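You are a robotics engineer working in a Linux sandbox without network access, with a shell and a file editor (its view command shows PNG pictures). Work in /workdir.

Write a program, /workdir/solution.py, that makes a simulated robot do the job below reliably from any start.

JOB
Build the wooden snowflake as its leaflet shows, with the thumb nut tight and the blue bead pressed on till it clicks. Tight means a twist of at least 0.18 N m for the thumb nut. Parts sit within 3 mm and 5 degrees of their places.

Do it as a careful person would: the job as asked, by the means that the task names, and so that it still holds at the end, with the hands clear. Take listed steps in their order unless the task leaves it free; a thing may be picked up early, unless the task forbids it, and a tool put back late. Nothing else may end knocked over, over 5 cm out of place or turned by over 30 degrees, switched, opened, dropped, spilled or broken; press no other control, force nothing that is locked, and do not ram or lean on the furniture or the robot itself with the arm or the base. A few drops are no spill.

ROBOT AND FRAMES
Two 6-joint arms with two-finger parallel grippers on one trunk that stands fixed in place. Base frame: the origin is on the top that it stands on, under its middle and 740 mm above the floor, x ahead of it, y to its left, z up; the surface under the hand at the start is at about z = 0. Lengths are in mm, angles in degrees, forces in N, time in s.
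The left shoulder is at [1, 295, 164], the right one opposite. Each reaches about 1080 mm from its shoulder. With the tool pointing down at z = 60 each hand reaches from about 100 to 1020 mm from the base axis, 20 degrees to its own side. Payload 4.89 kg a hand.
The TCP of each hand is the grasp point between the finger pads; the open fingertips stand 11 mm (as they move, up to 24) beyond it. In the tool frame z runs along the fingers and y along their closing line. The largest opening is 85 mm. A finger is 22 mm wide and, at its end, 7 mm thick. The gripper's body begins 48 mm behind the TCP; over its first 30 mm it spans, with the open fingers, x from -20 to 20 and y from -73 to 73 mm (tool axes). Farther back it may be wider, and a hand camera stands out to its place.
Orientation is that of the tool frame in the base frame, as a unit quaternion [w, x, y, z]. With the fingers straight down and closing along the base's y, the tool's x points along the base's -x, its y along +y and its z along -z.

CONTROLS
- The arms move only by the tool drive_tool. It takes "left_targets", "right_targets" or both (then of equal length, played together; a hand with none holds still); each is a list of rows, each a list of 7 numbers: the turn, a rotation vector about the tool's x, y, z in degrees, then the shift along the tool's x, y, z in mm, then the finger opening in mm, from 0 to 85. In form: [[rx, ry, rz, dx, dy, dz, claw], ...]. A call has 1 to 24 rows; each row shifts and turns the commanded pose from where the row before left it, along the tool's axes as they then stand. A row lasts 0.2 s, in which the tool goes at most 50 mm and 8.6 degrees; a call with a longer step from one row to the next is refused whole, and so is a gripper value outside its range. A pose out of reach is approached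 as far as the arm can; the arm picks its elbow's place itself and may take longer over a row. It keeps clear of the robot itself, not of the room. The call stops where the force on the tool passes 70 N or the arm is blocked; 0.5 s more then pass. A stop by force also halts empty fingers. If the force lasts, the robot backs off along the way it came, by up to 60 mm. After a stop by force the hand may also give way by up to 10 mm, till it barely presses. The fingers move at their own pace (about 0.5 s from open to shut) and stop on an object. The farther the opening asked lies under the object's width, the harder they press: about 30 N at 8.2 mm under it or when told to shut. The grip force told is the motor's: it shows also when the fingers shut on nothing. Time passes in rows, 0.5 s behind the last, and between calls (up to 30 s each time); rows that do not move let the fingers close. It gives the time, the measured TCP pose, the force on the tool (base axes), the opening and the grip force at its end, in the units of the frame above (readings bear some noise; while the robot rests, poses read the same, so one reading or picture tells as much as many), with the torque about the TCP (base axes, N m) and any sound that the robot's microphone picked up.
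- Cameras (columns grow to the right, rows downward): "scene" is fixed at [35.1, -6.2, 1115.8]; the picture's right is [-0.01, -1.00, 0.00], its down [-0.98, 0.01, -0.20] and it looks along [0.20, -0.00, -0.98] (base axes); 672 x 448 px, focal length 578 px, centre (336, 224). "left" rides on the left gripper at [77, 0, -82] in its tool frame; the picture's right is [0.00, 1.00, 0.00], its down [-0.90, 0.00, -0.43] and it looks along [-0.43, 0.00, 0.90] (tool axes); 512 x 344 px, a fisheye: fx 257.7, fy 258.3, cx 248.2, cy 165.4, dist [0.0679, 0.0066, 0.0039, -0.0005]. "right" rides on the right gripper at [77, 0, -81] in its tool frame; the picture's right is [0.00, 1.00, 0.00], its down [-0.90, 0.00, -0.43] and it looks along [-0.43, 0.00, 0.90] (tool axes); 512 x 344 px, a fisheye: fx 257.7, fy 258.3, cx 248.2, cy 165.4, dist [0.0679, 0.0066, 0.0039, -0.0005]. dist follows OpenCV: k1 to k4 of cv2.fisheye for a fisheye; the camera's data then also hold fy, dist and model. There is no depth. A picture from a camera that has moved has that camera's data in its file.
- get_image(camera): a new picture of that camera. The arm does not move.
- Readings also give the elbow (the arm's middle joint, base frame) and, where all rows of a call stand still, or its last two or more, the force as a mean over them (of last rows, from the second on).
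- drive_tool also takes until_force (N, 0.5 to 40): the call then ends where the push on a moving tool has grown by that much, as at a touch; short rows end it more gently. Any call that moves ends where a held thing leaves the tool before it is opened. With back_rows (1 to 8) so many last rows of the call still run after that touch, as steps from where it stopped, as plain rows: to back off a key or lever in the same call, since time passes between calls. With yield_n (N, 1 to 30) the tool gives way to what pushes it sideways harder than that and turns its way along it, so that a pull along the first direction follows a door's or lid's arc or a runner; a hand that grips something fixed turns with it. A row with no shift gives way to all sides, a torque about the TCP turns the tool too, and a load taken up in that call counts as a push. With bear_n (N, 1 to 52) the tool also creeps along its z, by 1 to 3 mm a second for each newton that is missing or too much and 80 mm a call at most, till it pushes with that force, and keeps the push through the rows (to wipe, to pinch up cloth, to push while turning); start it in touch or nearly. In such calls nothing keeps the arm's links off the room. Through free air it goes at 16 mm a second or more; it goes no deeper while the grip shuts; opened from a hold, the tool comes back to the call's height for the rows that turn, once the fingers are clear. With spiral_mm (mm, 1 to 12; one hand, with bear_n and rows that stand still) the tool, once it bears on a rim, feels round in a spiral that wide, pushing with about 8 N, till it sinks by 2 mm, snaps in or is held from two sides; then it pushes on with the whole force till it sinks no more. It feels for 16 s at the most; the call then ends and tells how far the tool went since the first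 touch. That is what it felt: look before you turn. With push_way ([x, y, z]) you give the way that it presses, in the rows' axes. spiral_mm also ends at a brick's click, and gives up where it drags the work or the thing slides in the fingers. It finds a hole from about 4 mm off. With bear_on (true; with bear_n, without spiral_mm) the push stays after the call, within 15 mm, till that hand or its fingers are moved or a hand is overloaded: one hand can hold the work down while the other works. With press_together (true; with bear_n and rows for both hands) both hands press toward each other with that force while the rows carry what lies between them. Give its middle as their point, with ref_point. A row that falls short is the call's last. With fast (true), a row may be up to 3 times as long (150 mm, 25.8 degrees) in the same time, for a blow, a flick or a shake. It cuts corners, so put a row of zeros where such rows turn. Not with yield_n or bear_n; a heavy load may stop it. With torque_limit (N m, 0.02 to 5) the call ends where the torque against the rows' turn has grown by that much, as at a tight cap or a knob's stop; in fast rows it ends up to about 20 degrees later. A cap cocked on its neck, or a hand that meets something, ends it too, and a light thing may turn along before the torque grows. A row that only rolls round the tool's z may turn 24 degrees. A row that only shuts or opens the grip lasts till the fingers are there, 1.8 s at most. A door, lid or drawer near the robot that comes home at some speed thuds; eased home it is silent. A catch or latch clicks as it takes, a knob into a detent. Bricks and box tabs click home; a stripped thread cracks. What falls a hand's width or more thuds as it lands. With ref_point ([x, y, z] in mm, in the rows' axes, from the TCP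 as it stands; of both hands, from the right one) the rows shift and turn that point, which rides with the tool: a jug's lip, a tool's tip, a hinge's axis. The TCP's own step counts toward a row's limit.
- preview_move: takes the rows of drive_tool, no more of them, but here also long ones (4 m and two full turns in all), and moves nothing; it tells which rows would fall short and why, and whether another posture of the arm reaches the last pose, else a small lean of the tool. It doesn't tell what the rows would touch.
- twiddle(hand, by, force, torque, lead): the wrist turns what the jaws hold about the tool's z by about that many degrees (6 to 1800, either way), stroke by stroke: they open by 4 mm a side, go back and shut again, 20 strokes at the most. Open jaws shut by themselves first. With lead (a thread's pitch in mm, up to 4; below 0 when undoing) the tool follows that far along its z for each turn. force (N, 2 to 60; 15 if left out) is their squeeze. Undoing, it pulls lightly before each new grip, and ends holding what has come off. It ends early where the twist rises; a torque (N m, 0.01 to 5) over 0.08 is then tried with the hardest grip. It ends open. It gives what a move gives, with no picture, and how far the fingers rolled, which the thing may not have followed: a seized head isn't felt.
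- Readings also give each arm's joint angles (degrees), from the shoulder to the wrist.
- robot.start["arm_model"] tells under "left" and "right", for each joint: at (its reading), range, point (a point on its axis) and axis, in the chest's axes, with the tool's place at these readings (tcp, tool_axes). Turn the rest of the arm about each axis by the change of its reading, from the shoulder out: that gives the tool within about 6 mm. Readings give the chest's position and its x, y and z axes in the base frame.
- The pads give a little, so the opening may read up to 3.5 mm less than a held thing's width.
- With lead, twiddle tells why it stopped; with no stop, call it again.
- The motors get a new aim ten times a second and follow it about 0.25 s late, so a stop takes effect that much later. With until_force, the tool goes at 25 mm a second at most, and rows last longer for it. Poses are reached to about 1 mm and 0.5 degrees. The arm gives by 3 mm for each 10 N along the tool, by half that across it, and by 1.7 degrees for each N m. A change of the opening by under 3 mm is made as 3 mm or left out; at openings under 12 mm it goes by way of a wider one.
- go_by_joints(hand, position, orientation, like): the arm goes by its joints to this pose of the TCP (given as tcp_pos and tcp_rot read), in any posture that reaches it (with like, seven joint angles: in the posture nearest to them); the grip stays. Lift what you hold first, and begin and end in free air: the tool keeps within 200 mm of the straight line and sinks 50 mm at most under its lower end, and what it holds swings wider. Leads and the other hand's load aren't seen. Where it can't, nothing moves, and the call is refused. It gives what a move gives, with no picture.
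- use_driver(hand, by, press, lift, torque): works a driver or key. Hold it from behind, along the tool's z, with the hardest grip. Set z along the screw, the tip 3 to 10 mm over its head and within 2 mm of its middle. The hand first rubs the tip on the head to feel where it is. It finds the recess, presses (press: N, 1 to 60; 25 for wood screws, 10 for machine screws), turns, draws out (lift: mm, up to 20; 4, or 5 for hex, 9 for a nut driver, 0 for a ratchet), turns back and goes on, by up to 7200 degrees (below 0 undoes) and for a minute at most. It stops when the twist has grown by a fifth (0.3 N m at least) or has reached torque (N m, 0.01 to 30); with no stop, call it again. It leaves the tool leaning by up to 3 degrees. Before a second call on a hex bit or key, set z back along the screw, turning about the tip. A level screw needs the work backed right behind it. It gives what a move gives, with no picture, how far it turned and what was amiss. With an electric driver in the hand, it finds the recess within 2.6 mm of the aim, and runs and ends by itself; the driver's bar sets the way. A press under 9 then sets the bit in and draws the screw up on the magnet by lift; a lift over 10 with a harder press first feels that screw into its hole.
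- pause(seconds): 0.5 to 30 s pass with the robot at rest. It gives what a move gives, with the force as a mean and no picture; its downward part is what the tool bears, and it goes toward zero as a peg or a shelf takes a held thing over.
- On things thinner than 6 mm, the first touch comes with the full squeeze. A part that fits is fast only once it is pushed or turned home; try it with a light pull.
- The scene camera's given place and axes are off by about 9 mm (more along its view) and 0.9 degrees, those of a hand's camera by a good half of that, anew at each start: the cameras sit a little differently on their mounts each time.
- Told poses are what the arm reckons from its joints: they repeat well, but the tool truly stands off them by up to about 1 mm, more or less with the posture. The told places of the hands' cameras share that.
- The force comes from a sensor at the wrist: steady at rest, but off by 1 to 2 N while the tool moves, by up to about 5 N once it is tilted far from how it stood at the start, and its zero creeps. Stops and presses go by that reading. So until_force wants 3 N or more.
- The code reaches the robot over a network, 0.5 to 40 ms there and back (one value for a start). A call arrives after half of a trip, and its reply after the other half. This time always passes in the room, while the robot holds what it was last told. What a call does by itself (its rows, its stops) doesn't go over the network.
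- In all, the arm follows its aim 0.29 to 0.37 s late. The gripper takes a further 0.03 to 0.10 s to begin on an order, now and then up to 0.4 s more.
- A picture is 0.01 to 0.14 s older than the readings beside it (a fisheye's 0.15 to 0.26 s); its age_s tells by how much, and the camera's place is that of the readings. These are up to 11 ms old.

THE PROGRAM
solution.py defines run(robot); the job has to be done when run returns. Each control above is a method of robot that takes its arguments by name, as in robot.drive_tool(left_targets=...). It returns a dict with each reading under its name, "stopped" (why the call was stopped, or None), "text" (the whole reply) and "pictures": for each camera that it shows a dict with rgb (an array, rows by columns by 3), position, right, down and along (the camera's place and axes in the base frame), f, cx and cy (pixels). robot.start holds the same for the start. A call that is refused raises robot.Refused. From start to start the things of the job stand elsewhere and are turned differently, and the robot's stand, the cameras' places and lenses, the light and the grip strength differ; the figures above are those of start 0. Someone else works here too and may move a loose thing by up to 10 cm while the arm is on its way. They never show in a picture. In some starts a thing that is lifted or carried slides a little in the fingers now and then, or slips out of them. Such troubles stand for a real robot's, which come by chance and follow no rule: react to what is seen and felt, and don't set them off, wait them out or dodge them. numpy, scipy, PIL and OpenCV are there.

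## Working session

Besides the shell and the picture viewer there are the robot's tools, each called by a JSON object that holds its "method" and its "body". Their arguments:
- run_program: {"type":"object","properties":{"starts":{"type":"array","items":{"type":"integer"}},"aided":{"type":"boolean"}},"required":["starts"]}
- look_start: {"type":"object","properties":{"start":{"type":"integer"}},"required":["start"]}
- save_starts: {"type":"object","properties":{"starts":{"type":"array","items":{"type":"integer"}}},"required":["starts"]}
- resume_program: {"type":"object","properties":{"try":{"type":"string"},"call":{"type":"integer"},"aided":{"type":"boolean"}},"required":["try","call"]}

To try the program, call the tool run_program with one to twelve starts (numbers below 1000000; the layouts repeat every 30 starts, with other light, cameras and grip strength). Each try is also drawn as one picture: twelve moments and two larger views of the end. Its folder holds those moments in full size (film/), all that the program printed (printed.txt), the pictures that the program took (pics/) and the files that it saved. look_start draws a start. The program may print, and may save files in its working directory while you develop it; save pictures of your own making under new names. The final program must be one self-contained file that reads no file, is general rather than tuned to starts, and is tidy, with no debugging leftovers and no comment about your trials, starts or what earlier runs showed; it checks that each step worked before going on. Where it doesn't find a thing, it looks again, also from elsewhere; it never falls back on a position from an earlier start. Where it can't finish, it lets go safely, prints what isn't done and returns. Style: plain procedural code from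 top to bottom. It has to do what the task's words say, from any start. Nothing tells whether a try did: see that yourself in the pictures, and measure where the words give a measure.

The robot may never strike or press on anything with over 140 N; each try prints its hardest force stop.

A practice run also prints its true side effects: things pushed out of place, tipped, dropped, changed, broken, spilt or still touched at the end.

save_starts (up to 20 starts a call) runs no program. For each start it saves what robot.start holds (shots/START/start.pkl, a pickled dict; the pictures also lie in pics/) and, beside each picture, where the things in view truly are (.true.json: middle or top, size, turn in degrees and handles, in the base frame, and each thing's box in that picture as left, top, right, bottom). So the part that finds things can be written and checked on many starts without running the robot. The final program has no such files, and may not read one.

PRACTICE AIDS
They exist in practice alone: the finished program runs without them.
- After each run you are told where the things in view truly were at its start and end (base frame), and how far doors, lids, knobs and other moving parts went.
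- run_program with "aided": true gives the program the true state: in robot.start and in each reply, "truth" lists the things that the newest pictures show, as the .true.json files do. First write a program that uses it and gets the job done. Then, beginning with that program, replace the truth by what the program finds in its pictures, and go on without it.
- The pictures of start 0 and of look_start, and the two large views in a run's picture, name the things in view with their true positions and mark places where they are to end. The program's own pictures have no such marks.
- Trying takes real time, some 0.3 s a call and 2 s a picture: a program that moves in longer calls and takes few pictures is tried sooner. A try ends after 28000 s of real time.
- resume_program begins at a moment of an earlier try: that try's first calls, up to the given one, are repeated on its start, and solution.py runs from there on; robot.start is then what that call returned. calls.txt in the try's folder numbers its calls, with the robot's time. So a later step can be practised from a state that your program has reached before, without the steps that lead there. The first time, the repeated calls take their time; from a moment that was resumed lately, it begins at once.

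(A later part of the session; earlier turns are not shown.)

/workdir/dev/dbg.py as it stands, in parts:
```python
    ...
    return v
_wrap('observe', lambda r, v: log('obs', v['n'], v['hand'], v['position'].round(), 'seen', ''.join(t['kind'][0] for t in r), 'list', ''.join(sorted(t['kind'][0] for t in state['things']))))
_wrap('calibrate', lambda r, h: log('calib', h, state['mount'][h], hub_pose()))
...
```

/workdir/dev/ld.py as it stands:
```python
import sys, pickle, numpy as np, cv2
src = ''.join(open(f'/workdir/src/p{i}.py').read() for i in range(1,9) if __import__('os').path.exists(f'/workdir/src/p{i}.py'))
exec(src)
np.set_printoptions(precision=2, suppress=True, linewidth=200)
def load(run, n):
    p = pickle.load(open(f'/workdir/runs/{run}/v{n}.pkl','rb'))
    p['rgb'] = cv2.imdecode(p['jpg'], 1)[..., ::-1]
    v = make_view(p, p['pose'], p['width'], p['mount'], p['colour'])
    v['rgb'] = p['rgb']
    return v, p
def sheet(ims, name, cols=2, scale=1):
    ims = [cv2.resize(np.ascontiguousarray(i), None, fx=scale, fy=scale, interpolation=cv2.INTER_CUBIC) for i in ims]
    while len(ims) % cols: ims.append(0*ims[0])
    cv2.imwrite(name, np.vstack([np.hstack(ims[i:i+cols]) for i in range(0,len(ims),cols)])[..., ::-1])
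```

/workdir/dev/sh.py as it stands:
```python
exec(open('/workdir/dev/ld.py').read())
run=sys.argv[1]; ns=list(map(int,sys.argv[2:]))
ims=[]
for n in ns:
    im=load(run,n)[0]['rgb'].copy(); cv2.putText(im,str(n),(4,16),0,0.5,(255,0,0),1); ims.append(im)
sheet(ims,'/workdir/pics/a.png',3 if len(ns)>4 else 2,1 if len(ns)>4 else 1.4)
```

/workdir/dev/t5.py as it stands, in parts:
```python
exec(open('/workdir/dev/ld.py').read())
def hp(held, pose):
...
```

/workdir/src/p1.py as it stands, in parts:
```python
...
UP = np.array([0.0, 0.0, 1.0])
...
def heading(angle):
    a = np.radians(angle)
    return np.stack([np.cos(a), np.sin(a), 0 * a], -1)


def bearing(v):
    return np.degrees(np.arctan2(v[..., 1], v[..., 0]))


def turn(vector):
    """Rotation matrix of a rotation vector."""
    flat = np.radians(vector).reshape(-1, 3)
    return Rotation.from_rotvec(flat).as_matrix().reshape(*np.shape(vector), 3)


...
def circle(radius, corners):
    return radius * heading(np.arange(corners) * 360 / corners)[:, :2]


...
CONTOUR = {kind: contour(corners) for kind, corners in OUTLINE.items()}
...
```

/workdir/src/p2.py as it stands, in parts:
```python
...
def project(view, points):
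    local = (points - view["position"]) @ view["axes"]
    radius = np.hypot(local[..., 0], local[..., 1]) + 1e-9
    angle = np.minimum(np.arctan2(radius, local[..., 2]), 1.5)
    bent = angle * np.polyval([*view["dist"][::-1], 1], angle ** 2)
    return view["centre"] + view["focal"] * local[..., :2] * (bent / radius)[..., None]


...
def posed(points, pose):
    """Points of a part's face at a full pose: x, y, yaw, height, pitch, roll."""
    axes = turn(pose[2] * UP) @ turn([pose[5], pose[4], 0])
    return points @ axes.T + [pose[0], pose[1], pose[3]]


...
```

View /workdir/pics/a.png

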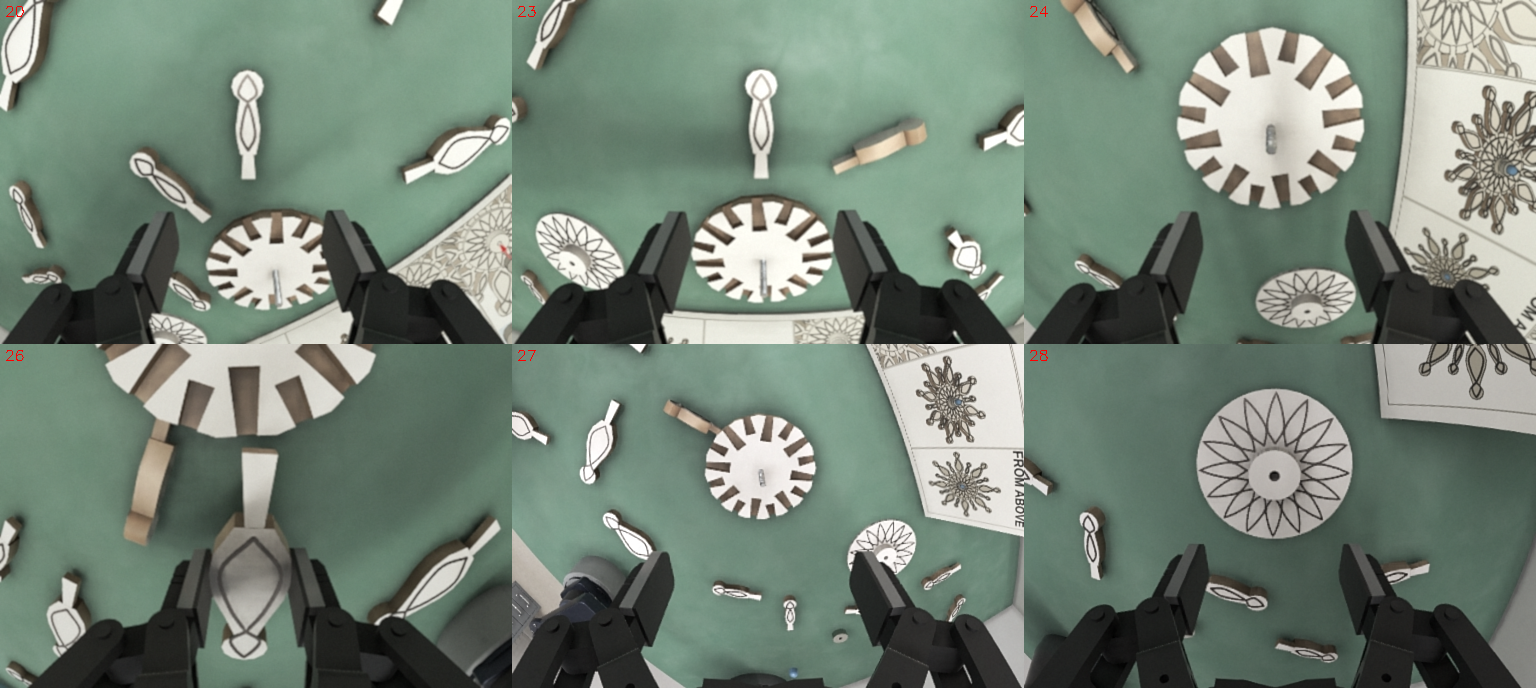

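```bash
cd /workdir && grep -v "plan\|head pan, tilt: [^,]*, [^,]*\]'\]$" runs/018_start6/log.txt | cut -c1-190 | awk '/site/{f=1} f' | head -90
```

```text
[102] site [427.04 -61.22  30.29] [427.04 -61.22  30.29] {'back': np.float64(865.0), 'right': np.float64(-585.0), 'leaflets': [(np.float64(685.0), np.float64(-1305.0), np.float64(-495.0)), (
[108] obs 18 right [ 440. -194.  183.] seen s list bchllllllllnsssssssss
[108] !! fit_arm: the short part is not where it was
[113] obs 19 right [ 322. -121.  183.] seen hs list bchllllllllnsssssssss
[113] !! fit_arm: the short part is not where it was
[117] obs 20 right [ 275. -246.  163.] seen ssb list bchlllllllnsssssssss
[124] took right short [ 330.66 -167.66   56.62] cost 60 w 19.5 26.0 [24.1  -0.02 28.6 ]
[133] put [ 260.   -170.    301.06]
[136] obs 21 right [298.  44. 183.] seen hss list bchlllllllnsssssssss
[143] took right short [289.53  -9.36 266.09] cost 0 w 19.5 25.3 [26.82  0.04 26.8 ]
[150] put [250.    40.   249.71]
[154] obs 22 right [ 374. -164.  182.] seen sssb list bchlllllllnsssssssss
[161] took right short [ 424.9  -176.57  170.08] cost 0 w 19.5 25.9 [27.76 -0.27 26.1 ]
[168] put [ 360.   -250.    128.14]
[171] obs 23 right [341. -41. 183.] seen hl list bchllllllnssssssss
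[179] took right hub [393.16 -30.69  16.13] cost 0 w 5.2 29.7 [-0.05 -0.01 53.1 ]
[185] put [427.04 -61.22  30.29]
[188] obs 24 right [438.  18. 296.] seen lllllll list bchllllllllnssssssss
[193] obs 25 right [361. 140. 184.] seen lllll list bchllllllllnssssssss
[200] took right long [356.41 194.95  99.43] cost 60 w 35.6 25.8 [-6.36  0.09 25.2 ]
[202]   fit 26 long d [-0.42  0.62] -0.41 z 0.9 [-0.07 -0.07] vis 0.91 fit 1.0 69
[202]   fit 26 long d [-0.42  0.62] -0.41 z 0.9 [-0.07 -0.07] vis 0.91 fit 1.0 69
[202]   fit 26 hub d [-0.28 -0.39] 0.11 z 0.0 [-0.  0.] vis 0.38 fit 1.0 752
[202] hub 26 [426.89 -62.55  30.18]
[202] obs 26 right [402. -29. 137.] seen  list bchlllllllnssssssss
[204]   lineup 0.8 [ 0.42 -0.01] -0.08
[207]   fit 27 long d [ 0.2  -0.03] 0.49 z 0.0 [ 0. -0.] vis 0.7 fit 0.93 20
[210] SEATED right 4
[214] obs 28 right [402. 332. 166.] seen ll list bchlllllllnssssssss
[221] took right long [380.17 411.74 107.34] cost 0 w 35.6 25.2 [-5.65  0.   25.5 ]
[225]   fit 29 long d [ 0.46 -0.11] 0.01 z -0.48 [-0.47 -0.  ] vis 0.91 fit 1.0 69
[225]   fit 29 long d [ 0.46 -0.11] 0.01 z -0.48 [-0.47 -0.  ] vis 0.91 fit 1.0 69
[225]   fit 29 hub d [-0.02  0.27] 0.0 z -0.0 [ 0. -0.] vis 0.33 fit 1.0 702
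[225] hub 29 [426.73 -62.33  30.18]
[225] obs 29 right [435. -20. 137.] seen  list bchllllllnssssssss
[227]   lineup 0.8 [0.36 0.18] -0.83
[229]   fit 30 long d [-0.16  0.34] 0.61 z -0.0 [-0. -0.] vis 0.65 fit 1.0 20
[232] SEATED right 2
[238] obs 31 right [608. 351. 183.] seen l list bchllllllnssssssss
[245] took right long [557.05 330.94 208.08] cost 0 w 35.6 25.6 [-6.2   0.01 24.7 ]
[248]   fit 32 long d [-0.4   0.92] 0.08 z -0.04 [-0.36 -0.01] vis 0.91 fit 0.98 69
[248]   fit 32 long d [-0.4   0.92] 0.08 z -0.04 [-0.36 -0.01] vis 0.91 fit 0.98 69
[248]   fit 32 hub d [-0.25 -0.23] 0.16 z 0.0 [0. 0.] vis 0.37 fit 1.0 652
[248] hub 32 [426.63 -62.65  30.34]
[248] obs 32 right [386. -56. 133.] seen s list bchlllllnssssssss
[250]   lineup 0.0 [-0.88 -0.21] -0.22
[252]   fit 33 long d [-0.17  0.09] 0.14 z -0.0 [ 0. -0.] vis 0.65 fit 0.92 20
[256] SEATED right 6
[266] obs 34 left [477. 252. 182.] seen ll list bchllllllnssssssss
[266] !! fit_arm: the long part is not where it was
[269] obs 35 left [487. 263. 184.] seen l list bchllllllnssssssss
[273]   drive left [470.8 202.2  33. ] [-0.3 -0.6  1.9] ["stopped in row 11 (left hand): the force on the tool changed by as much as was asked; the commanded pose now lies on the row's line,
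[273] !! fit_arm: the fingers met something beside the long part
[277] obs 36 left [486. 262. 183.] seen l list bchllllllnssssssss
[282]   drive left [469.4 201.5  33.1] [ 0.4 -0.5  1.8] ["stopped in row 10 (left hand): the force on the tool changed by as much as was asked; the commanded pose now lies on the row's line,
[282] !! fit_arm: the fingers met something beside the long part
[286] obs 37 left [485. 262. 184.] seen l list bchllllllnssssssss
[290]   drive left [470.3 200.9  32.9] [ 0.4 -0.7  2.4] ["stopped in row 11 (left hand): the force on the tool changed by as much as was asked; the commanded pose now lies on the row's line,
[290] !! fit_arm: the fingers met something beside the long part
[293] obs 38 left [486. 262. 184.] seen l list bchllllllnssssssss
[298]   drive left [470.5 202.   32.9] [ 0.3 -1.3  2. ] ["stopped in row 11 (left hand): the force on the tool changed by as much as was asked; the commanded pose now lies on the row's line,
[298] !! fit_arm: the fingers met something beside the long part
[301] obs 39 left [485. 262. 184.] seen l list bchllllllnssssssss
[306]   drive left [470.2 200.8  32.9] [-0.9 -0.7  1.6] ["stopped in row 10 (left hand): the force on the tool changed by as much as was asked; the commanded pose now lies on the row's line,
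[306] !! fit_arm: the fingers met something beside the long part
[310] obs 40 left [485. 261. 184.] seen l list bchllllllnssssssss
[315]   drive left [469.3 201.5  32.9] [ 0.3 -0.4  2. ] ["stopped in row 10 (left hand): the force on the tool changed by as much as was asked; the commanded pose now lies on the row's line,
[315] !! fit_arm: the fingers met something beside the long part
[319] obs 41 left [192. 167. 183.] seen l list bchlllllnsssssss
[319] !! fit_arm: the long part is not where it was
[323] obs 42 left [486. 262. 183.] seen l list bchlllllnsssssss
[327]   drive left [470.1 201.8  33.1] [-0.1 -0.8  2.2] ["stopped in row 11 (left hand): the force on the tool changed by as much as was asked; the commanded pose now lies on the row's line,
[327] !! fit_arm: the fingers met something beside the long part
[332] obs 43 left [196. 181. 182.] seen l list bchlllllnsssssss
[336]   drive left [204.2 117.7  34. ] [ 0.2 -0.5  0.8] ["stopped in row 10 (left hand): the force on the tool changed by as much as was asked; the commanded pose now lies on the row's line,
[336] !! fit_arm: the fingers met something beside the long part
[341] obs 44 left [486. 261. 184.] seen l list bchlllllnsssssss
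[345]   drive left [469.9 200.9  33. ] [ 0.5 -0.9  1. ] ["stopped in row 11 (left hand): the force on the tool changed by as much as was asked; the commanded pose now lies on the row's line,
[345] !! fit_arm: the fingers met something beside the long part
[349] obs 45 left [485. 261. 184.] seen l list bchlllllnsssssss
[353]   drive left [470.  201.3  33.2] [-0.2  0.1  2.2] ["stopped in row 10 (left hand): the force on the tool changed by as much as was asked; the commanded pose now lies on the row's line,
[353] !! fit_arm: the fingers met something beside the long part
```

```bash
cd /workdir && for s in 4 6; do grep -v "plan\|head pan, tilt: [^,]*, [^,]*\]'\]$" runs/018_start$s/log.txt | cut -c1-190 | awk '{print} /site/{exit}'; done; grep calib runs/01[248]*/log.txt; python dev/sh.py 018_start6 3 4 5 6 7 8 9 10 11
```

```text
[0] obs 1 left [459. 167. 366.] seen lc list cl
[0] obs 2 right [ 423. -255.  410.] seen hsssc list chlsss
[24] calib left [ 0.28  2.42 -0.54  0.16  2.29 -4.55] [406.91  33.72  10.2 ]
[54] calib right [-0.44  0.32 11.26  0.07  0.06  0.5 ] [400.45  28.29   4.88]
[54] obs 1 left [461. 167. 368.] seen lc list cl
[54] obs 2 right [ 428. -256.  400.] seen hsssc list chlsss
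[54] obs 3 left [493.  38. 233.] seen hlllssss list chllllsssssss
[54] obs 4 left [344.  54. 170.] seen hls list chllllsssssss
[54] obs 5 left [371. 119. 234.] seen hllss list chllllssssss
[54] obs 6 left [365.  90. 170.] seen hssss list chllllsssssss
[54] obs 7 left [458.  33. 194.] seen hssc list chllllsssssss
[54] obs 8 right [472.  99. 222.] seen hlssss list chllllssssssss
[54] obs 9 right [385. -37. 158.] seen hss list chllllssssssss
[54] obs 10 right [310.  29. 222.] seen hlls list chllllssssssss
[54] obs 11 right [340.   6. 158.] seen hs list chllllssssssss
[54] obs 12 right [413.  84. 183.] seen hsss list chllllssssssss
[69] obs 13 right [ 412. -175.  241.] seen lssn list chllllnssssssss
[79] obs 14 left [310. 348. 351.] seen llllll list chlllllllnssssssss
[84] obs 15 left [350. 340. 271.] seen lll list chllllllllnssssssss
[90] obs 16 left [167. 859. 310.] seen ll list chllllllllnssssssss
[94] obs 17 left [154. 631. 276.] seen ll list chllllllllnssssssss
[102] obs 18 right [ 309. -139.  326.] seen hssssscnb list bchllllllllnssssssss
[102] site [325.    25.     4.88] [400.5   28.37   4.88] {'back': np.float64(695.0), 'right': np.float64(-535.0), 'leaflets': [(np.float64(465.0), np.float64(-1305.0), np.float64(-535.0)), (
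[0] obs 1 left [398. -27. 350.] seen hlllssssb list bhlllssss
[0] obs 2 right [ 314. -403.  324.] seen ssssscb list bchlllsssss
[25] calib left [  5.63 -10.88  -5.71  -0.16   6.16 -12.55] [420.   -17.35  29.7 ]
[55] calib right [ 3.84  1.58  0.51 -0.36 -0.55  0.07] [392.92 -30.78  16.13]
[55] obs 1 left [385. -22. 351.] seen hlllssssb list bhlllssss
[55] obs 2 right [ 316. -399.  324.] seen ssssscb list bchlllssssss
[55] obs 3 left [525. -24. 233.] seen hllss list bchlllssssss
[55] obs 5 left [396. 122. 232.] seen hllsb list bbchlllsssss
[55] obs 6 left [389.  45. 169.] seen hss list bbchlllsssss
[55] obs 7 left [464. -36. 194.] seen hssssb list bchlllsssss
[55] obs 8 right [488.  43. 232.] seen hlllssssb list bbchlllllssssss
[55] obs 9 right [360. -90. 168.] seen hs list bbchllllssssss
[55] obs 10 right [298. -32. 232.] seen hllllss list bbchllllllssssss
[55] obs 11 right [327. -31. 169.] seen hssb list bbchllllllssssss
[55] obs 12 right [407.  22. 195.] seen hssb list bbchllllllssssss
[70] obs 13 right [ 508. -151.  320.] seen ssssssscb list bchllllllssssssss
[81] obs 14 left [448. 500. 326.] seen llllllls list bcllllllllsssssssss
[85] obs 15 left [476. 357. 348.] seen llls list bcllllllllsssssssss
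[91] obs 16 left [575. 126. 338.] seen hlllsssssnb list bhllllllllnsssssss
[102] obs 17 right [ 236. -285.  353.] seen lssssscnb list bchllllllllnsssssssss
[102] site [427.04 -61.22  30.29] [427.04 -61.22  30.29] {'back': np.float64(865.0), 'right': np.float64(-585.0), 'leaflets': [(np.float64(685.0), np.float64(-1305.0), np.float64(-495.0)), (
runs/012_start0/log.txt:[46] calib left [-2.77  0.79 -4.18 -0.21  0.01 -0.18] [203.77  95.41  27.32]
runs/012_start0/log.txt:[73] calib right [0.17 3.4  5.54 0.11 0.49 0.29] [204.51  95.92  27.35]
runs/012_start2/log.txt:[24] calib left [  0.18   2.37 -10.94  -0.25   0.3   -0.27] [404.91  18.1   10.54]
runs/012_start2/log.txt:[53] calib right [-1.01 -1.59  1.89 -0.61 -0.27 -0.18] [404.53  16.67  10.68]
runs/014_start0/log.txt:[31] calib left [-2.4   1.21 -4.44 -0.07 -0.06 -0.18] [203.86  95.36  27.29]
runs/014_start0/log.txt:[62] calib right [ 0.1   2.77  5.4  -0.06  0.47  0.3 ] [204.56  95.86  27.35]
runs/014_start5/log.txt:[44] calib left [ 3.91  7.45 -3.62 -0.23  0.46  0.  ] [408.52 118.88   6.88]
runs/014_start5/log.txt:[71] calib right [ 3.57  3.27  9.64 -0.31 -0.25 -0.41] [409.95 120.28   6.78]
runs/018_start1/log.txt:[24] calib left [-0.39 -2.29 11.88  0.15  0.49  0.19] [ 290.58 -103.35    2.07]
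runs/018_start1/log.txt:[55] calib right [ -2.86   1.37 -12.83  -0.01   0.2    0.17] [ 289.69 -102.67    2.15]
runs/018_start3/log.txt:[24] calib left [-3.59 -1.67 -5.03 -0.06  0.02  0.48] [323.73  77.01  41.49]
runs/018_start3/log.txt:[53] calib right [-3.17  2.31 -2.16 -1.16 -0.29 -0.04] [324.78  77.69  41.47]
runs/018_start4/log.txt:[24] calib left [ 0.28  2.42 -0.54  0.16  2.29 -4.55] [406.91  33.72  10.2 ]
runs/018_start4/log.txt:[54] calib right [-0.44  0.32 11.26  0.07  0.06  0.5 ] [400.45  28.29   4.88]
runs/018_start6/log.txt:[25] calib left [  5.63 -10.88  -5.71  -0.16   6.16 -12.55] [420.   -17.35  29.7 ]
runs/018_start6/log.txt:[55] calib right [ 3.84  1.58  0.51 -0.36 -0.55  0.07] [392.92 -30.78  16.13]
```

View /workdir/pics/a.png

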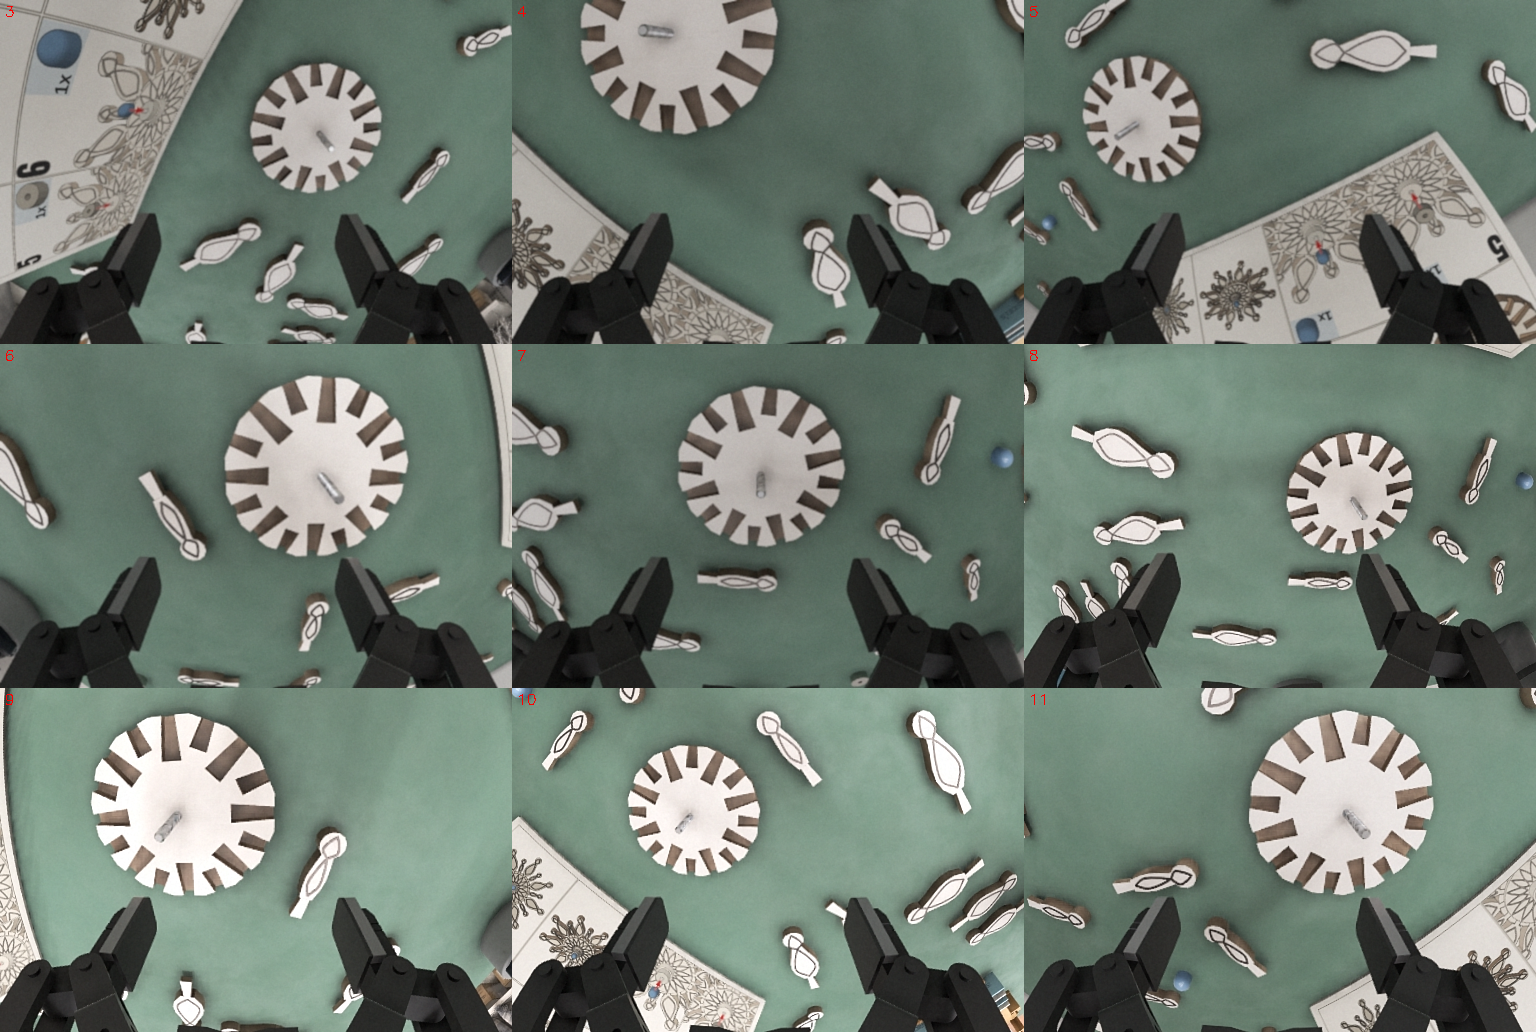

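```bash
cd /workdir && cat > dev/t6.py <<'E'
exec(open('/workdir/dev/ld.py').read())
ims=[]
for n in range(21,46):
    try: v,p=load('018_start4',n)
    except FileNotFoundError: continue
    c=project(v,np.array([291,114,8.]))
    if 20<c[0]<492 and 20<c[1]<324:
        d=np.linalg.norm(v['position']-[291,114,8]); h=int(258*55/d)
        im=cv2.getRectSubPix(np.ascontiguousarray(v['rgb']),(2*h,2*h),tuple(c)); im=cv2.resize(im,(300,300),interpolation=cv2.INTER_CUBIC)
        side=(v['position']-[291,114,8])@heading(118+90)
        cv2.putText(im,f'{n} {side:.0f}',(4,16),0,0.5,(255,0,0),1); ims.append(im)
sheet(ims,'/workdir/pics/a.png',5,1)
E
python dev/t6.py
```

```text
(no output)
```

View /workdir/pics/a.png

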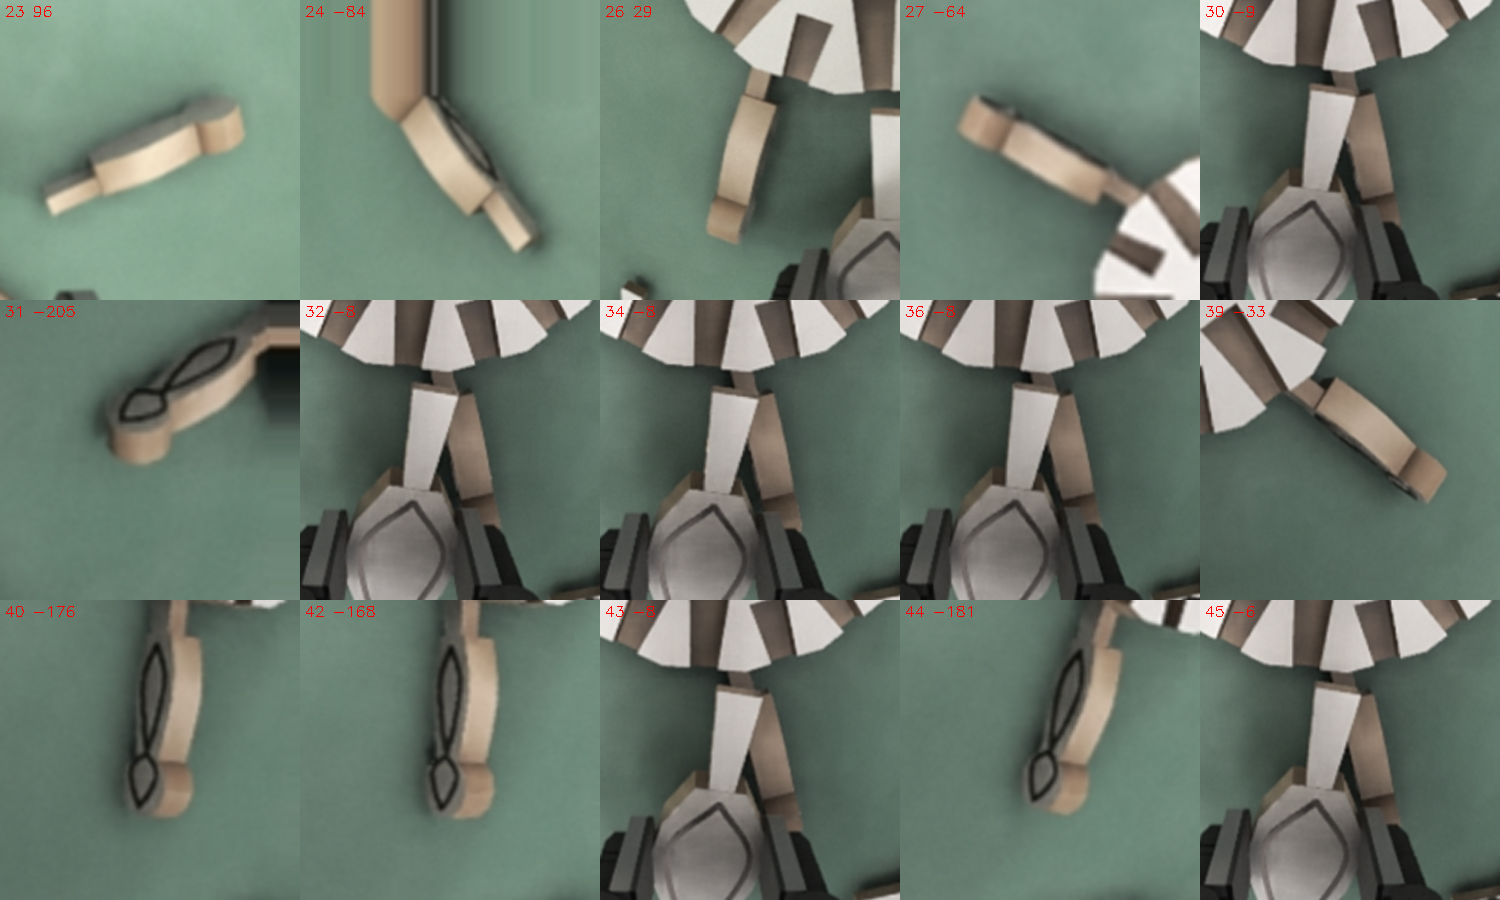

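```bash
cd /workdir && grep -H "left the tool" runs/*/log.txt | cut -c1-110; grep -H -B3 "!!.*shifted" runs/01[24]*/log.txt runs/018_start1/log.txt | grep " fit " | cut -c1-140; cat > dev/t7.py <<'E'
exec(open('/workdir/dev/ld.py').read())
ims=[]
for run,n in [('018_start1',93),('018_start1',94),('018_start1',96),('018_start3',104),('018_start3',107),('018_start3',110),('018_start3',113),('018_start3',114)]:
    v,p=load(run,n)
    im=v['rgb'][170:320,175:325]; b=np.dstack([v['blue'][170:320,175:325]*255]*3).astype(np.uint8)
    ims.append(np.hstack([im,b]))
sheet(ims,'/workdir/pics/a.png',2,2.2)
E
python dev/t7.py
```

```text
runs/012_start0/log.txt:[662]   drive right [ 135.8 -276.5   41.2] [-0.8 -2.4 -1.5] ["right joints allow a tur
runs/014_start5/log.txt:[269]   drive left [251.  185.4  55.5] [-1.4 -0.2  0.3] ['stopped in row 5 (left hand)
runs/018_start1/log.txt:[374]   drive left [243.5 140.8  57.5] [0.6 1.4 0.2] ['stopped in row 3 (left hand): t
runs/018_start4/log.txt:[132]   drive right [263.8 117.5  56. ] [-0.2  0.2 -0.9] ['head pan, tilt: [13.5, 62.7
runs/012_start0/log.txt-[258]   fit 31 long d [-2.56 -0.  ] -0.22 z 3.42 [ 0.02 -0.06] vis 0.87 fit 0.71 71
runs/012_start2/log.txt-[241]   fit 30 long d [-2.58  0.07] 0.51 z 4.37 [-0.21  0.01] vis 0.86 fit 0.75 71
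runs/014_start5/log.txt-[324]   fit 39 long d [-0.99  0.73] 0.53 z 4.1 [-0.11  0.05] vis 0.86 fit 0.95 71
runs/014_start5/log.txt-[324]   fit 39 long d [-0.99  0.73] 0.53 z 4.1 [-0.11  0.05] vis 0.86 fit 0.95 71
runs/014_start5/log.txt-[593]   fit 70 short d [ 1.19 -0.65] 6.62 z -0.22 [0.15 0.01] vis 0.99 fit 0.18 68
runs/014_start5/log.txt-[593]   fit 70 short d [10.94  2.03] 4.61 z -0.33 [-0.02  0.01] vis 0.82 fit 0.25 68
runs/018_start1/log.txt-[263]   fit 32 long d [-1.81  0.35] -0.07 z 4.3 [-0.04 -0.05] vis 0.85 fit 0.85 71
runs/018_start1/log.txt-[263]   fit 32 long d [-1.81  0.35] -0.07 z 4.3 [-0.04 -0.05] vis 0.85 fit 0.87 71
```

View /workdir/pics/a.png

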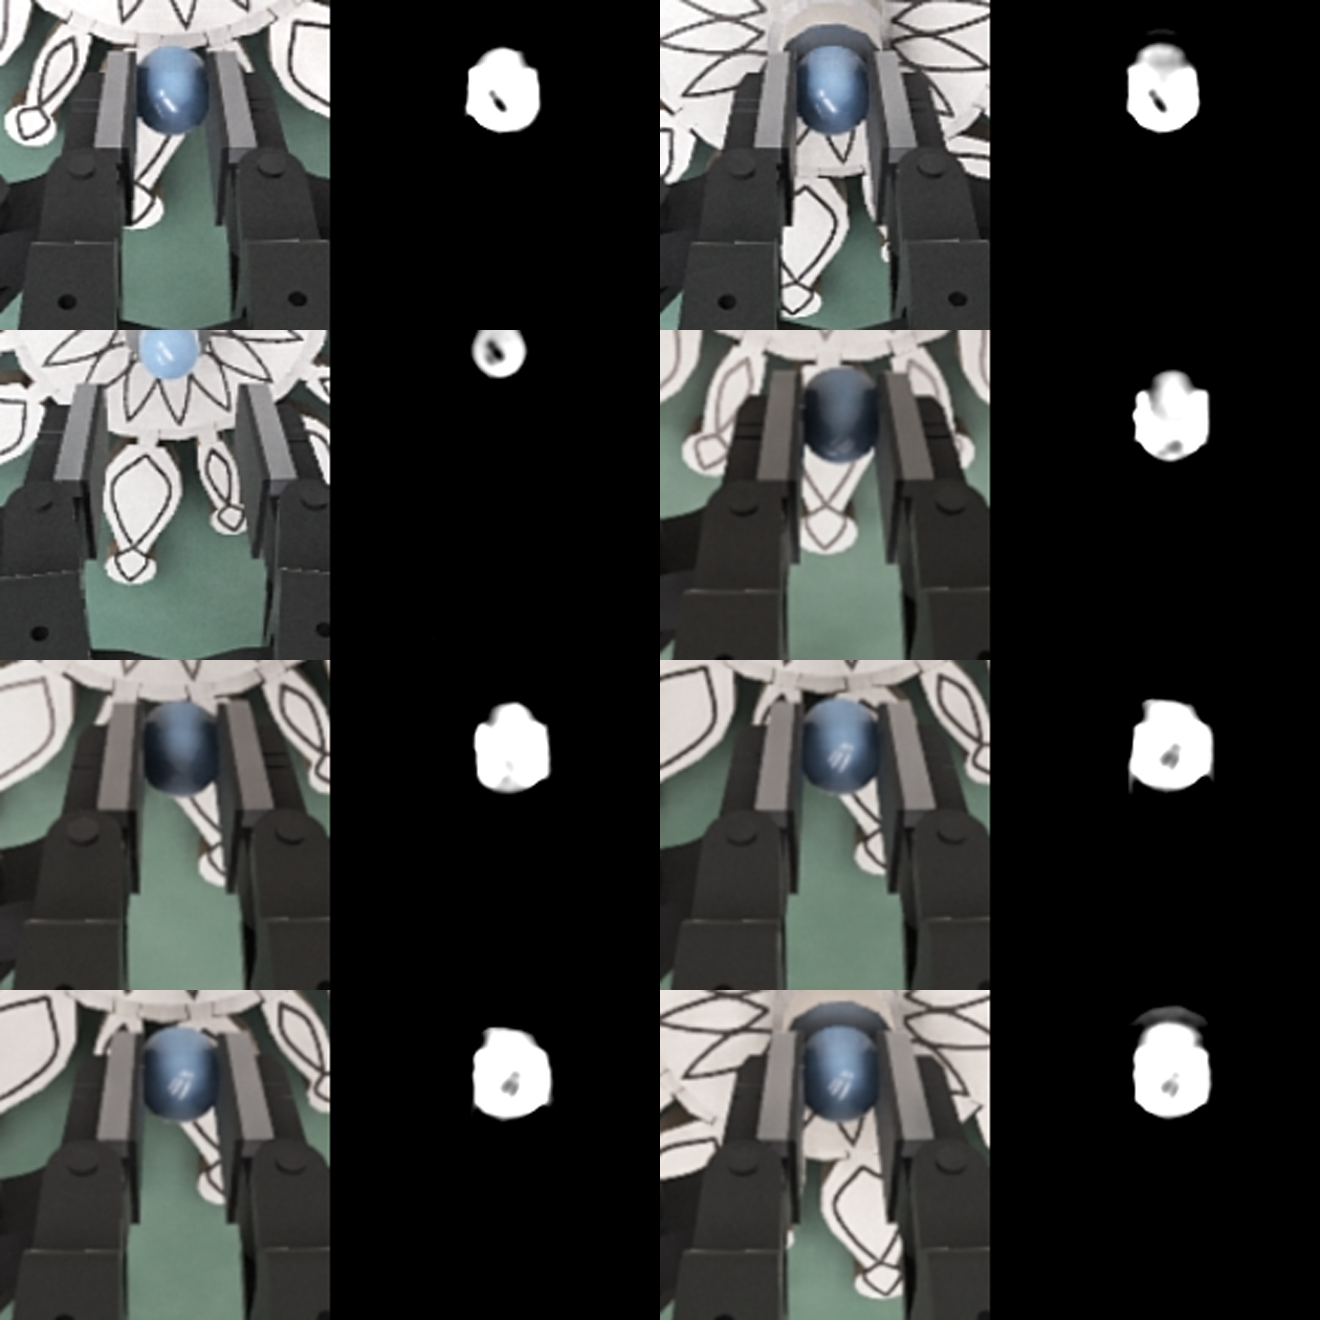

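```bash
cd /workdir && for r in 012_start0 014_start5 018_start1; do grep -B3 -A14 "left the tool" runs/$r/log.txt | cut -c1-150; echo; done; grep -v "obs\|plan" runs/018_start3/log.txt | grep -B6 -A3 "did not drop\|missed" | cut -c1-170
```

```text
[657]   drive right [ 136.1 -276.7   49.7] [-0.5 -1.7 -1.7] ["right joints allow a turn about the tool's z of: [180.0, -170.0]"]
[660]   drive right [ 136.  -276.6   20.6] [-1.1 -0.9 -1. ] ["right joints allow a turn about the tool's z of: [180.0, -170.0]"]
[661]   drive right [ 136.5 -276.6   21. ] [-0.7 -2.6  2.5] ["right joints allow a turn about the tool's z of: [180.0, -170.0]"]
[662]   drive right [ 135.8 -276.5   41.2] [-0.8 -2.4 -1.5] ["right joints allow a turn about the tool's z of: [180.0, -170.0]", 'stopped in row 3 (ri
[662] !! fit_arm: the short part slipped out
[662]   drive right [ 136.1 -276.5   55.2] [-1.7 -1.9 -1.1] ["right joints allow a turn about the tool's z of: [180.0, -170.0]"]
[664]   drive right [ 136.1 -276.5   55.2] [-1.5 -2.  -0.9] ["right joints allow a turn about the tool's z of: [180.0, -170.0]"]
[664]   drive right [ 135.7 -276.6   97.3] [-0.3 -2.1 -1.9] ["right joints allow a turn about the tool's z of: [80.0, -40.0]"]
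[667]   drive right [ 169.1 -266.2  295.6] [ 0.6 -1.1 -0.4] ["right joints allow a turn about the tool's z of: [140.0, -200.0]"]
[668] obs 77 right [ 118. -240.  383.] seen nb list bchn
[671]   drive right [ 168.  -310.2  286.7] [-1.1 -1.5 -0.5] ["right joints allow a turn about the tool's z of: [210.0, -140.0]"]
[672] obs 78 right [ 139. -343.  382.] seen b list bchn
[674]   drive right [ 189.1 -305.9  239.4] [-1.  -1.8  0.3] ["right joints allow a turn about the tool's z of: [180.0, -160.0]"]
[675] obs 79 right [ 154. -310.  338.] seen b list bchn
[678]   drive right [ 128.4 -278.3  275.3] [ 0.1 -1.7 -0.9] ["right joints allow a turn about the tool's z of: [220.0, -120.0]"]
[679] obs 80 right [ 114. -335.  362.] seen nb list bchn
[684]   drive right [ 610.6 -268.7  264.7] [-0.8 -1.1 -0.7] ["right joints allow a turn about the tool's z of: [110.0, -240.0]"]
[685] obs 81 right [ 552. -199.  317.] seen  list bchn

[257] SEATED left 4
[260] obs 33 left [156. 128. 190.] seen l list bchllllnssssssss
[267] took left long [129.95 169.67 126.27] cost 0 w 35.6 27.3 [-5.91  0.07 25.3 ]
[269]   drive left [251.  185.4  55.5] [-1.4 -0.2  0.3] ['stopped in row 5 (left hand): the held thing left the tool; the commanded pose is now the me
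[269] !! fit_arm: the left hand was stopped on its way
[274] obs 34 left [302.  -3. 328.] seen lll list bchllllnssssssss
[278] obs 35 left [201. 126. 189.] seen l list bchllllnssssssss
[286] took left long [186.68 173.43 111.88] cost 0 w 35.6 26.7 [-5.68  0.03 24.9 ]
[290]   fit 36 long d [-0.5   0.04] -0.24 z -0.25 [-0.24 -0.05] vis 0.91 fit 1.0 69
[290]   fit 36 long d [-0.5   0.04] -0.24 z -0.25 [-0.24 -0.05] vis 0.91 fit 1.0 69
[290]   fit 36 hub d [ 0.45 -0.35] -0.11 z 0.0 [0. 0.] vis 0.39 fit 1.0 552
[290] hub 36 [376.24 125.09   6.63]
[290] obs 36 left [401. 164. 142.] seen  list bchlllnssssssss
[293]   lineup 1.8 [-0.52 -0.21] -0.83
[295]   fit 37 long d [-0.27  0.26] 0.05 z -0.0 [ 0. -0.] vis 0.64 fit 1.0 22
[298] SEATED left 2
[309] obs 38 right [538. 358. 175.] seen l list bchlllnssssssss
[318] took right long [489.   355.05 186.27] cost 0 w 35.6 26.6 [-5.49 -0.05 24.7 ]

[360] SEATED left 10
[365] obs 43 left [152. 215. 178.] seen l list bchlnssssssss
[372] took left long [155.36 206.49 108.94] cost 60 w 35.5 27.8 [-9.57  0.12 26.7 ]
[374]   drive left [243.5 140.8  57.5] [0.6 1.4 0.2] ['stopped in row 3 (left hand): the held thing left the tool; the commanded pose is now the measu
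[374] !! fit_arm: the left hand was stopped on its way
[378] obs 44 left [194. 286. 311.] seen l list bchlnssssssss
[392] obs 45 right [244.  86. 196.] seen l list bchlnssssssss
[400] took right long [228.6  142.71 101.26] cost 0 w 35.5 27.7 [-4.84 -0.06 24.3 ]
[402]   fit 46 long d [0.85 0.22] -0.27 z 0.06 [-0.36 -0.03] vis 0.87 fit 1.0 71
[402]   fit 46 long d [0.86 0.22] -0.27 z 0.06 [-0.36 -0.03] vis 0.87 fit 1.0 71
[402]   fit 46 hub d [-0.65  1.29] 0.08 z -0.0 [ 0. -0.] vis 0.54 fit 1.0 402
[402] hub 46 [ 289.5  -102.93    2.11]
[402] obs 46 right [264. -75. 147.] seen  list bchnssssssss
[404]   lineup 0.8 [-0.57 -0.16] -0.06
[407]   fit 47 long d [-0.2   0.28] 0.12 z -0.0 [0. 0.] vis 0.65 fit 1.0 20
[410] SEATED right 6
[415] obs 48 right [ 335. -298.  196.] seen ssnb list bchnssssssss
[423] took right short [ 390.33 -279.32   16.36] cost 0 w 19.6 27.7 [27.49  0.13 26.5 ]

[459]   fit 46 long d [ 0.53 -0.34] -0.37 z -0.13 [-0.44 -0.  ] vis 0.9 fit 1.0 69
[459]   fit 46 hub d [0.02 0.2 ] -0.03 z -0.0 [ 0. -0.] vis 0.43 fit 1.0 402
[459] hub 46 [324.31  77.5   41.56]
[465]   lineup 5.0 [ 0.67 -0.17] -0.01
[468]   fit 47 long d [-0.31  0.27] 0.32 z -0.0 [-0. -0.] vis 0.65 fit 1.0 20
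[471] SEATED right 2
[480] !! fit_arm: the fingers missed the short part
[484] !! fit_arm: the short part is not where it was
[497] took right short [ 259.23 -253.68   66.78] cost 0 w 19.6 31.9 [27.37 -0.2  26.3 ]
[502]   fit 52 short d [-1.13  0.25] -1.48 z -0.34 [0.31 0.  ] vis 1.0 fit 0.99 68
--
[650]   fit 70 short d [-0.35  0.55] -0.85 z -0.1 [0.33 0.04] vis 0.99 fit 1.0 70
[650]   fit 70 flake d [0.97 1.03] -0.84 z -0.0 [ 0. -0.] vis 0.36 fit 0.48 664
[650]   fit 70 hub d [-0.86 -0.81] 0.84 z 0.0 [-0.  0.] vis 0.58 fit 1.0 148
[650] hub 70 [323.83  76.93  40.78]
[652]   lineup 0.8 [0.67 0.02] -0.41
[655]   fit 71 short d [2.11 0.07] -1.0 z 0.0 [0. 0.] vis 0.98 fit 0.91 44
[655] !! fit_arm: the arm did not drop into its pocket
[662] put [470.   250.   348.77]
[672] took left short [470.38 249.27 -11.21] cost 0 w 19.6 35.4 [27.42 -0.17 25.8 ]
[674]   fit 73 short d [-0.52 -0.29] 0.64 z 0.05 [0.01 0.04] vis 0.99 fit 1.0 68
[674]   fit 73 short d [-0.52 -0.29] 0.64 z 0.05 [-0.01  0.04] vis 0.99 fit 1.0 68
[674]   fit 73 flake d [0.7 0.8] 0.0 z -0.0 [ 0. -0.] vis 0.36 fit 0.49 664
[674]   fit 73 hub d [-0.88 -0.9 ] 0.74 z 0.0 [-0. -0.] vis 0.56 fit 1.0 148
[674] hub 73 [323.77  76.74  40.78]
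[679]   lineup 3.3 [-0.42 -0.2 ] 0.24
[682]   fit 74 short d [1.8  0.37] -0.43 z 0.0 [ 0. -0.] vis 0.95 fit 0.93 44
[682] !! fit_arm: the arm did not drop into its pocket
[688]   drive left [470.4 229.6  26.5] [0.6 0.1 1.2] ["stopped in row 11 (left hand): the force on the tool changed by as much as was asked; the commanded pose now lies o
[690] put [450.   250.   316.43]
[700] took left short [450.26 248.96 -43.47] cost 0 w 19.6 36.0 [27.05  0.13 26.7 ]
```

```bash
cd /workdir && cat > dev/t8.py <<'E'
exec(open('/workdir/dev/ld.py').read())
ims=[]
for n in sys.argv[2:]:
    v,p=load(sys.argv[1],int(n))
    ims.append(v['rgb'][90:290,155:355].copy())
sheet(ims,'/workdir/pics/a.png',3,2.5)
E
grep " fit .* short " runs/018_start3/log.txt | awk '$NF<50' | cut -c1-110; python dev/t8.py 018_start3 68 71 74 77 80 53
```

```text
[506]   fit 53 short d [0.14 0.07] -0.06 z 0.0 [-0.  0.] vis 0.98 fit 1.0 44
[528]   fit 56 short d [-0.12 -0.08] 0.05 z 0.0 [-0.  0.] vis 0.98 fit 1.0 44
[558]   fit 59 short d [ 0.23 -0.09] -0.02 z 0.0 [-0.  0.] vis 1.0 fit 1.0 44
[585]   fit 62 short d [-0.06 -0.1 ] 0.08 z 0.0 [-0. -0.] vis 0.98 fit 1.0 42
[610]   fit 65 short d [-0.45 -0.18] 0.04 z 0.0 [-0.  0.] vis 1.0 fit 1.0 42
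[632]   fit 68 short d [0.26 0.33] -0.13 z 0.0 [-0.  0.] vis 1.0 fit 1.0 44
[655]   fit 71 short d [2.11 0.07] -1.0 z 0.0 [0. 0.] vis 0.98 fit 0.91 44
[682]   fit 74 short d [1.8  0.37] -0.43 z 0.0 [ 0. -0.] vis 0.95 fit 0.93 44
[709]   fit 77 short d [-0.22 -0.19] 0.06 z 0.0 [-0.  0.] vis 0.95 fit 1.0 42
[754]   fit 81 short d [-0.04 -0.12] -0.07 z 0.0 [-0.  0.] vis 1.0 fit 1.0 44
```

View /workdir/pics/a.png

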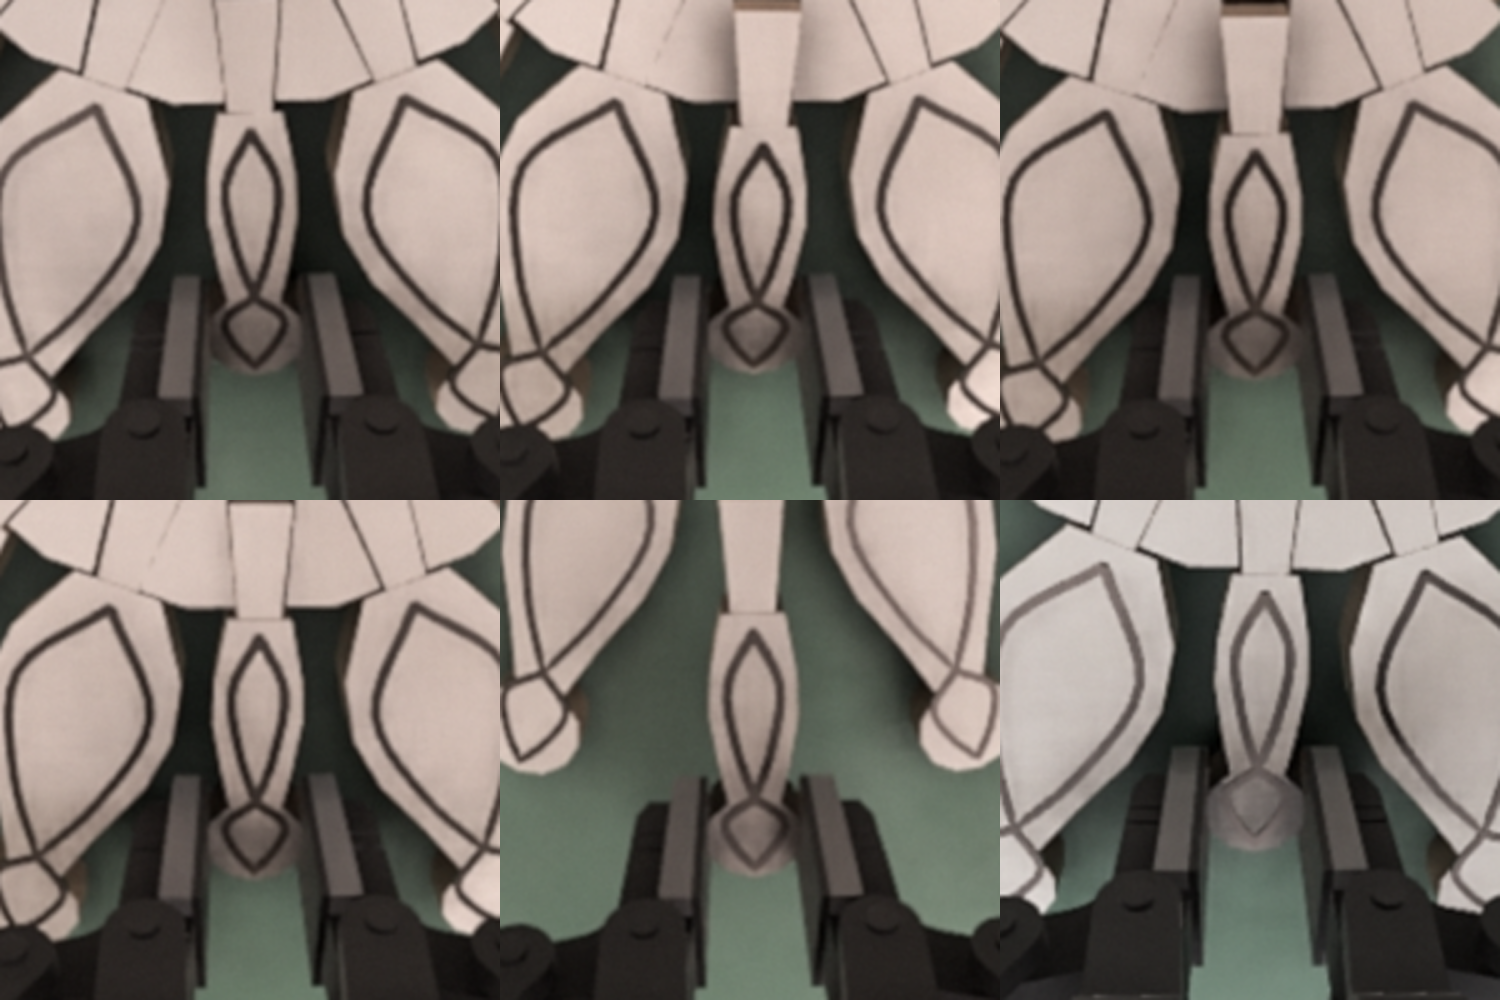

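```bash
cd /workdir && cat > dev/t9.py <<'E'
exec(open('/workdir/dev/ld.py').read())
ims=[]
for run,n in [('018_start1',32),('014_start5',39),('014_start5',70),('018_start1',46)]:
    v,p=load(run,n); held=p['held']; position,axes=p['pose']
    yaw = bearing((axes @ held["axes"].T)[:, 0]); origin = position - turn(yaw * UP) @ held["position"]
    im=cv2.resize(np.ascontiguousarray(v['rgb']),None,fx=3,fy=3,interpolation=cv2.INTER_CUBIC)
    for c in project(v,posed(CONTOUR[held['kind']][0],[*origin[:2],yaw,origin[2]+12,0,0])): cv2.circle(im,tuple((c*3+1).round().astype(int)),1,(255,0,0),-1)
    ims.append(im[200:1000,560:940])
sheet(ims,'/workdir/pics/a.png',4,1)
E
python dev/t9.py
```

```text
(no output)
```

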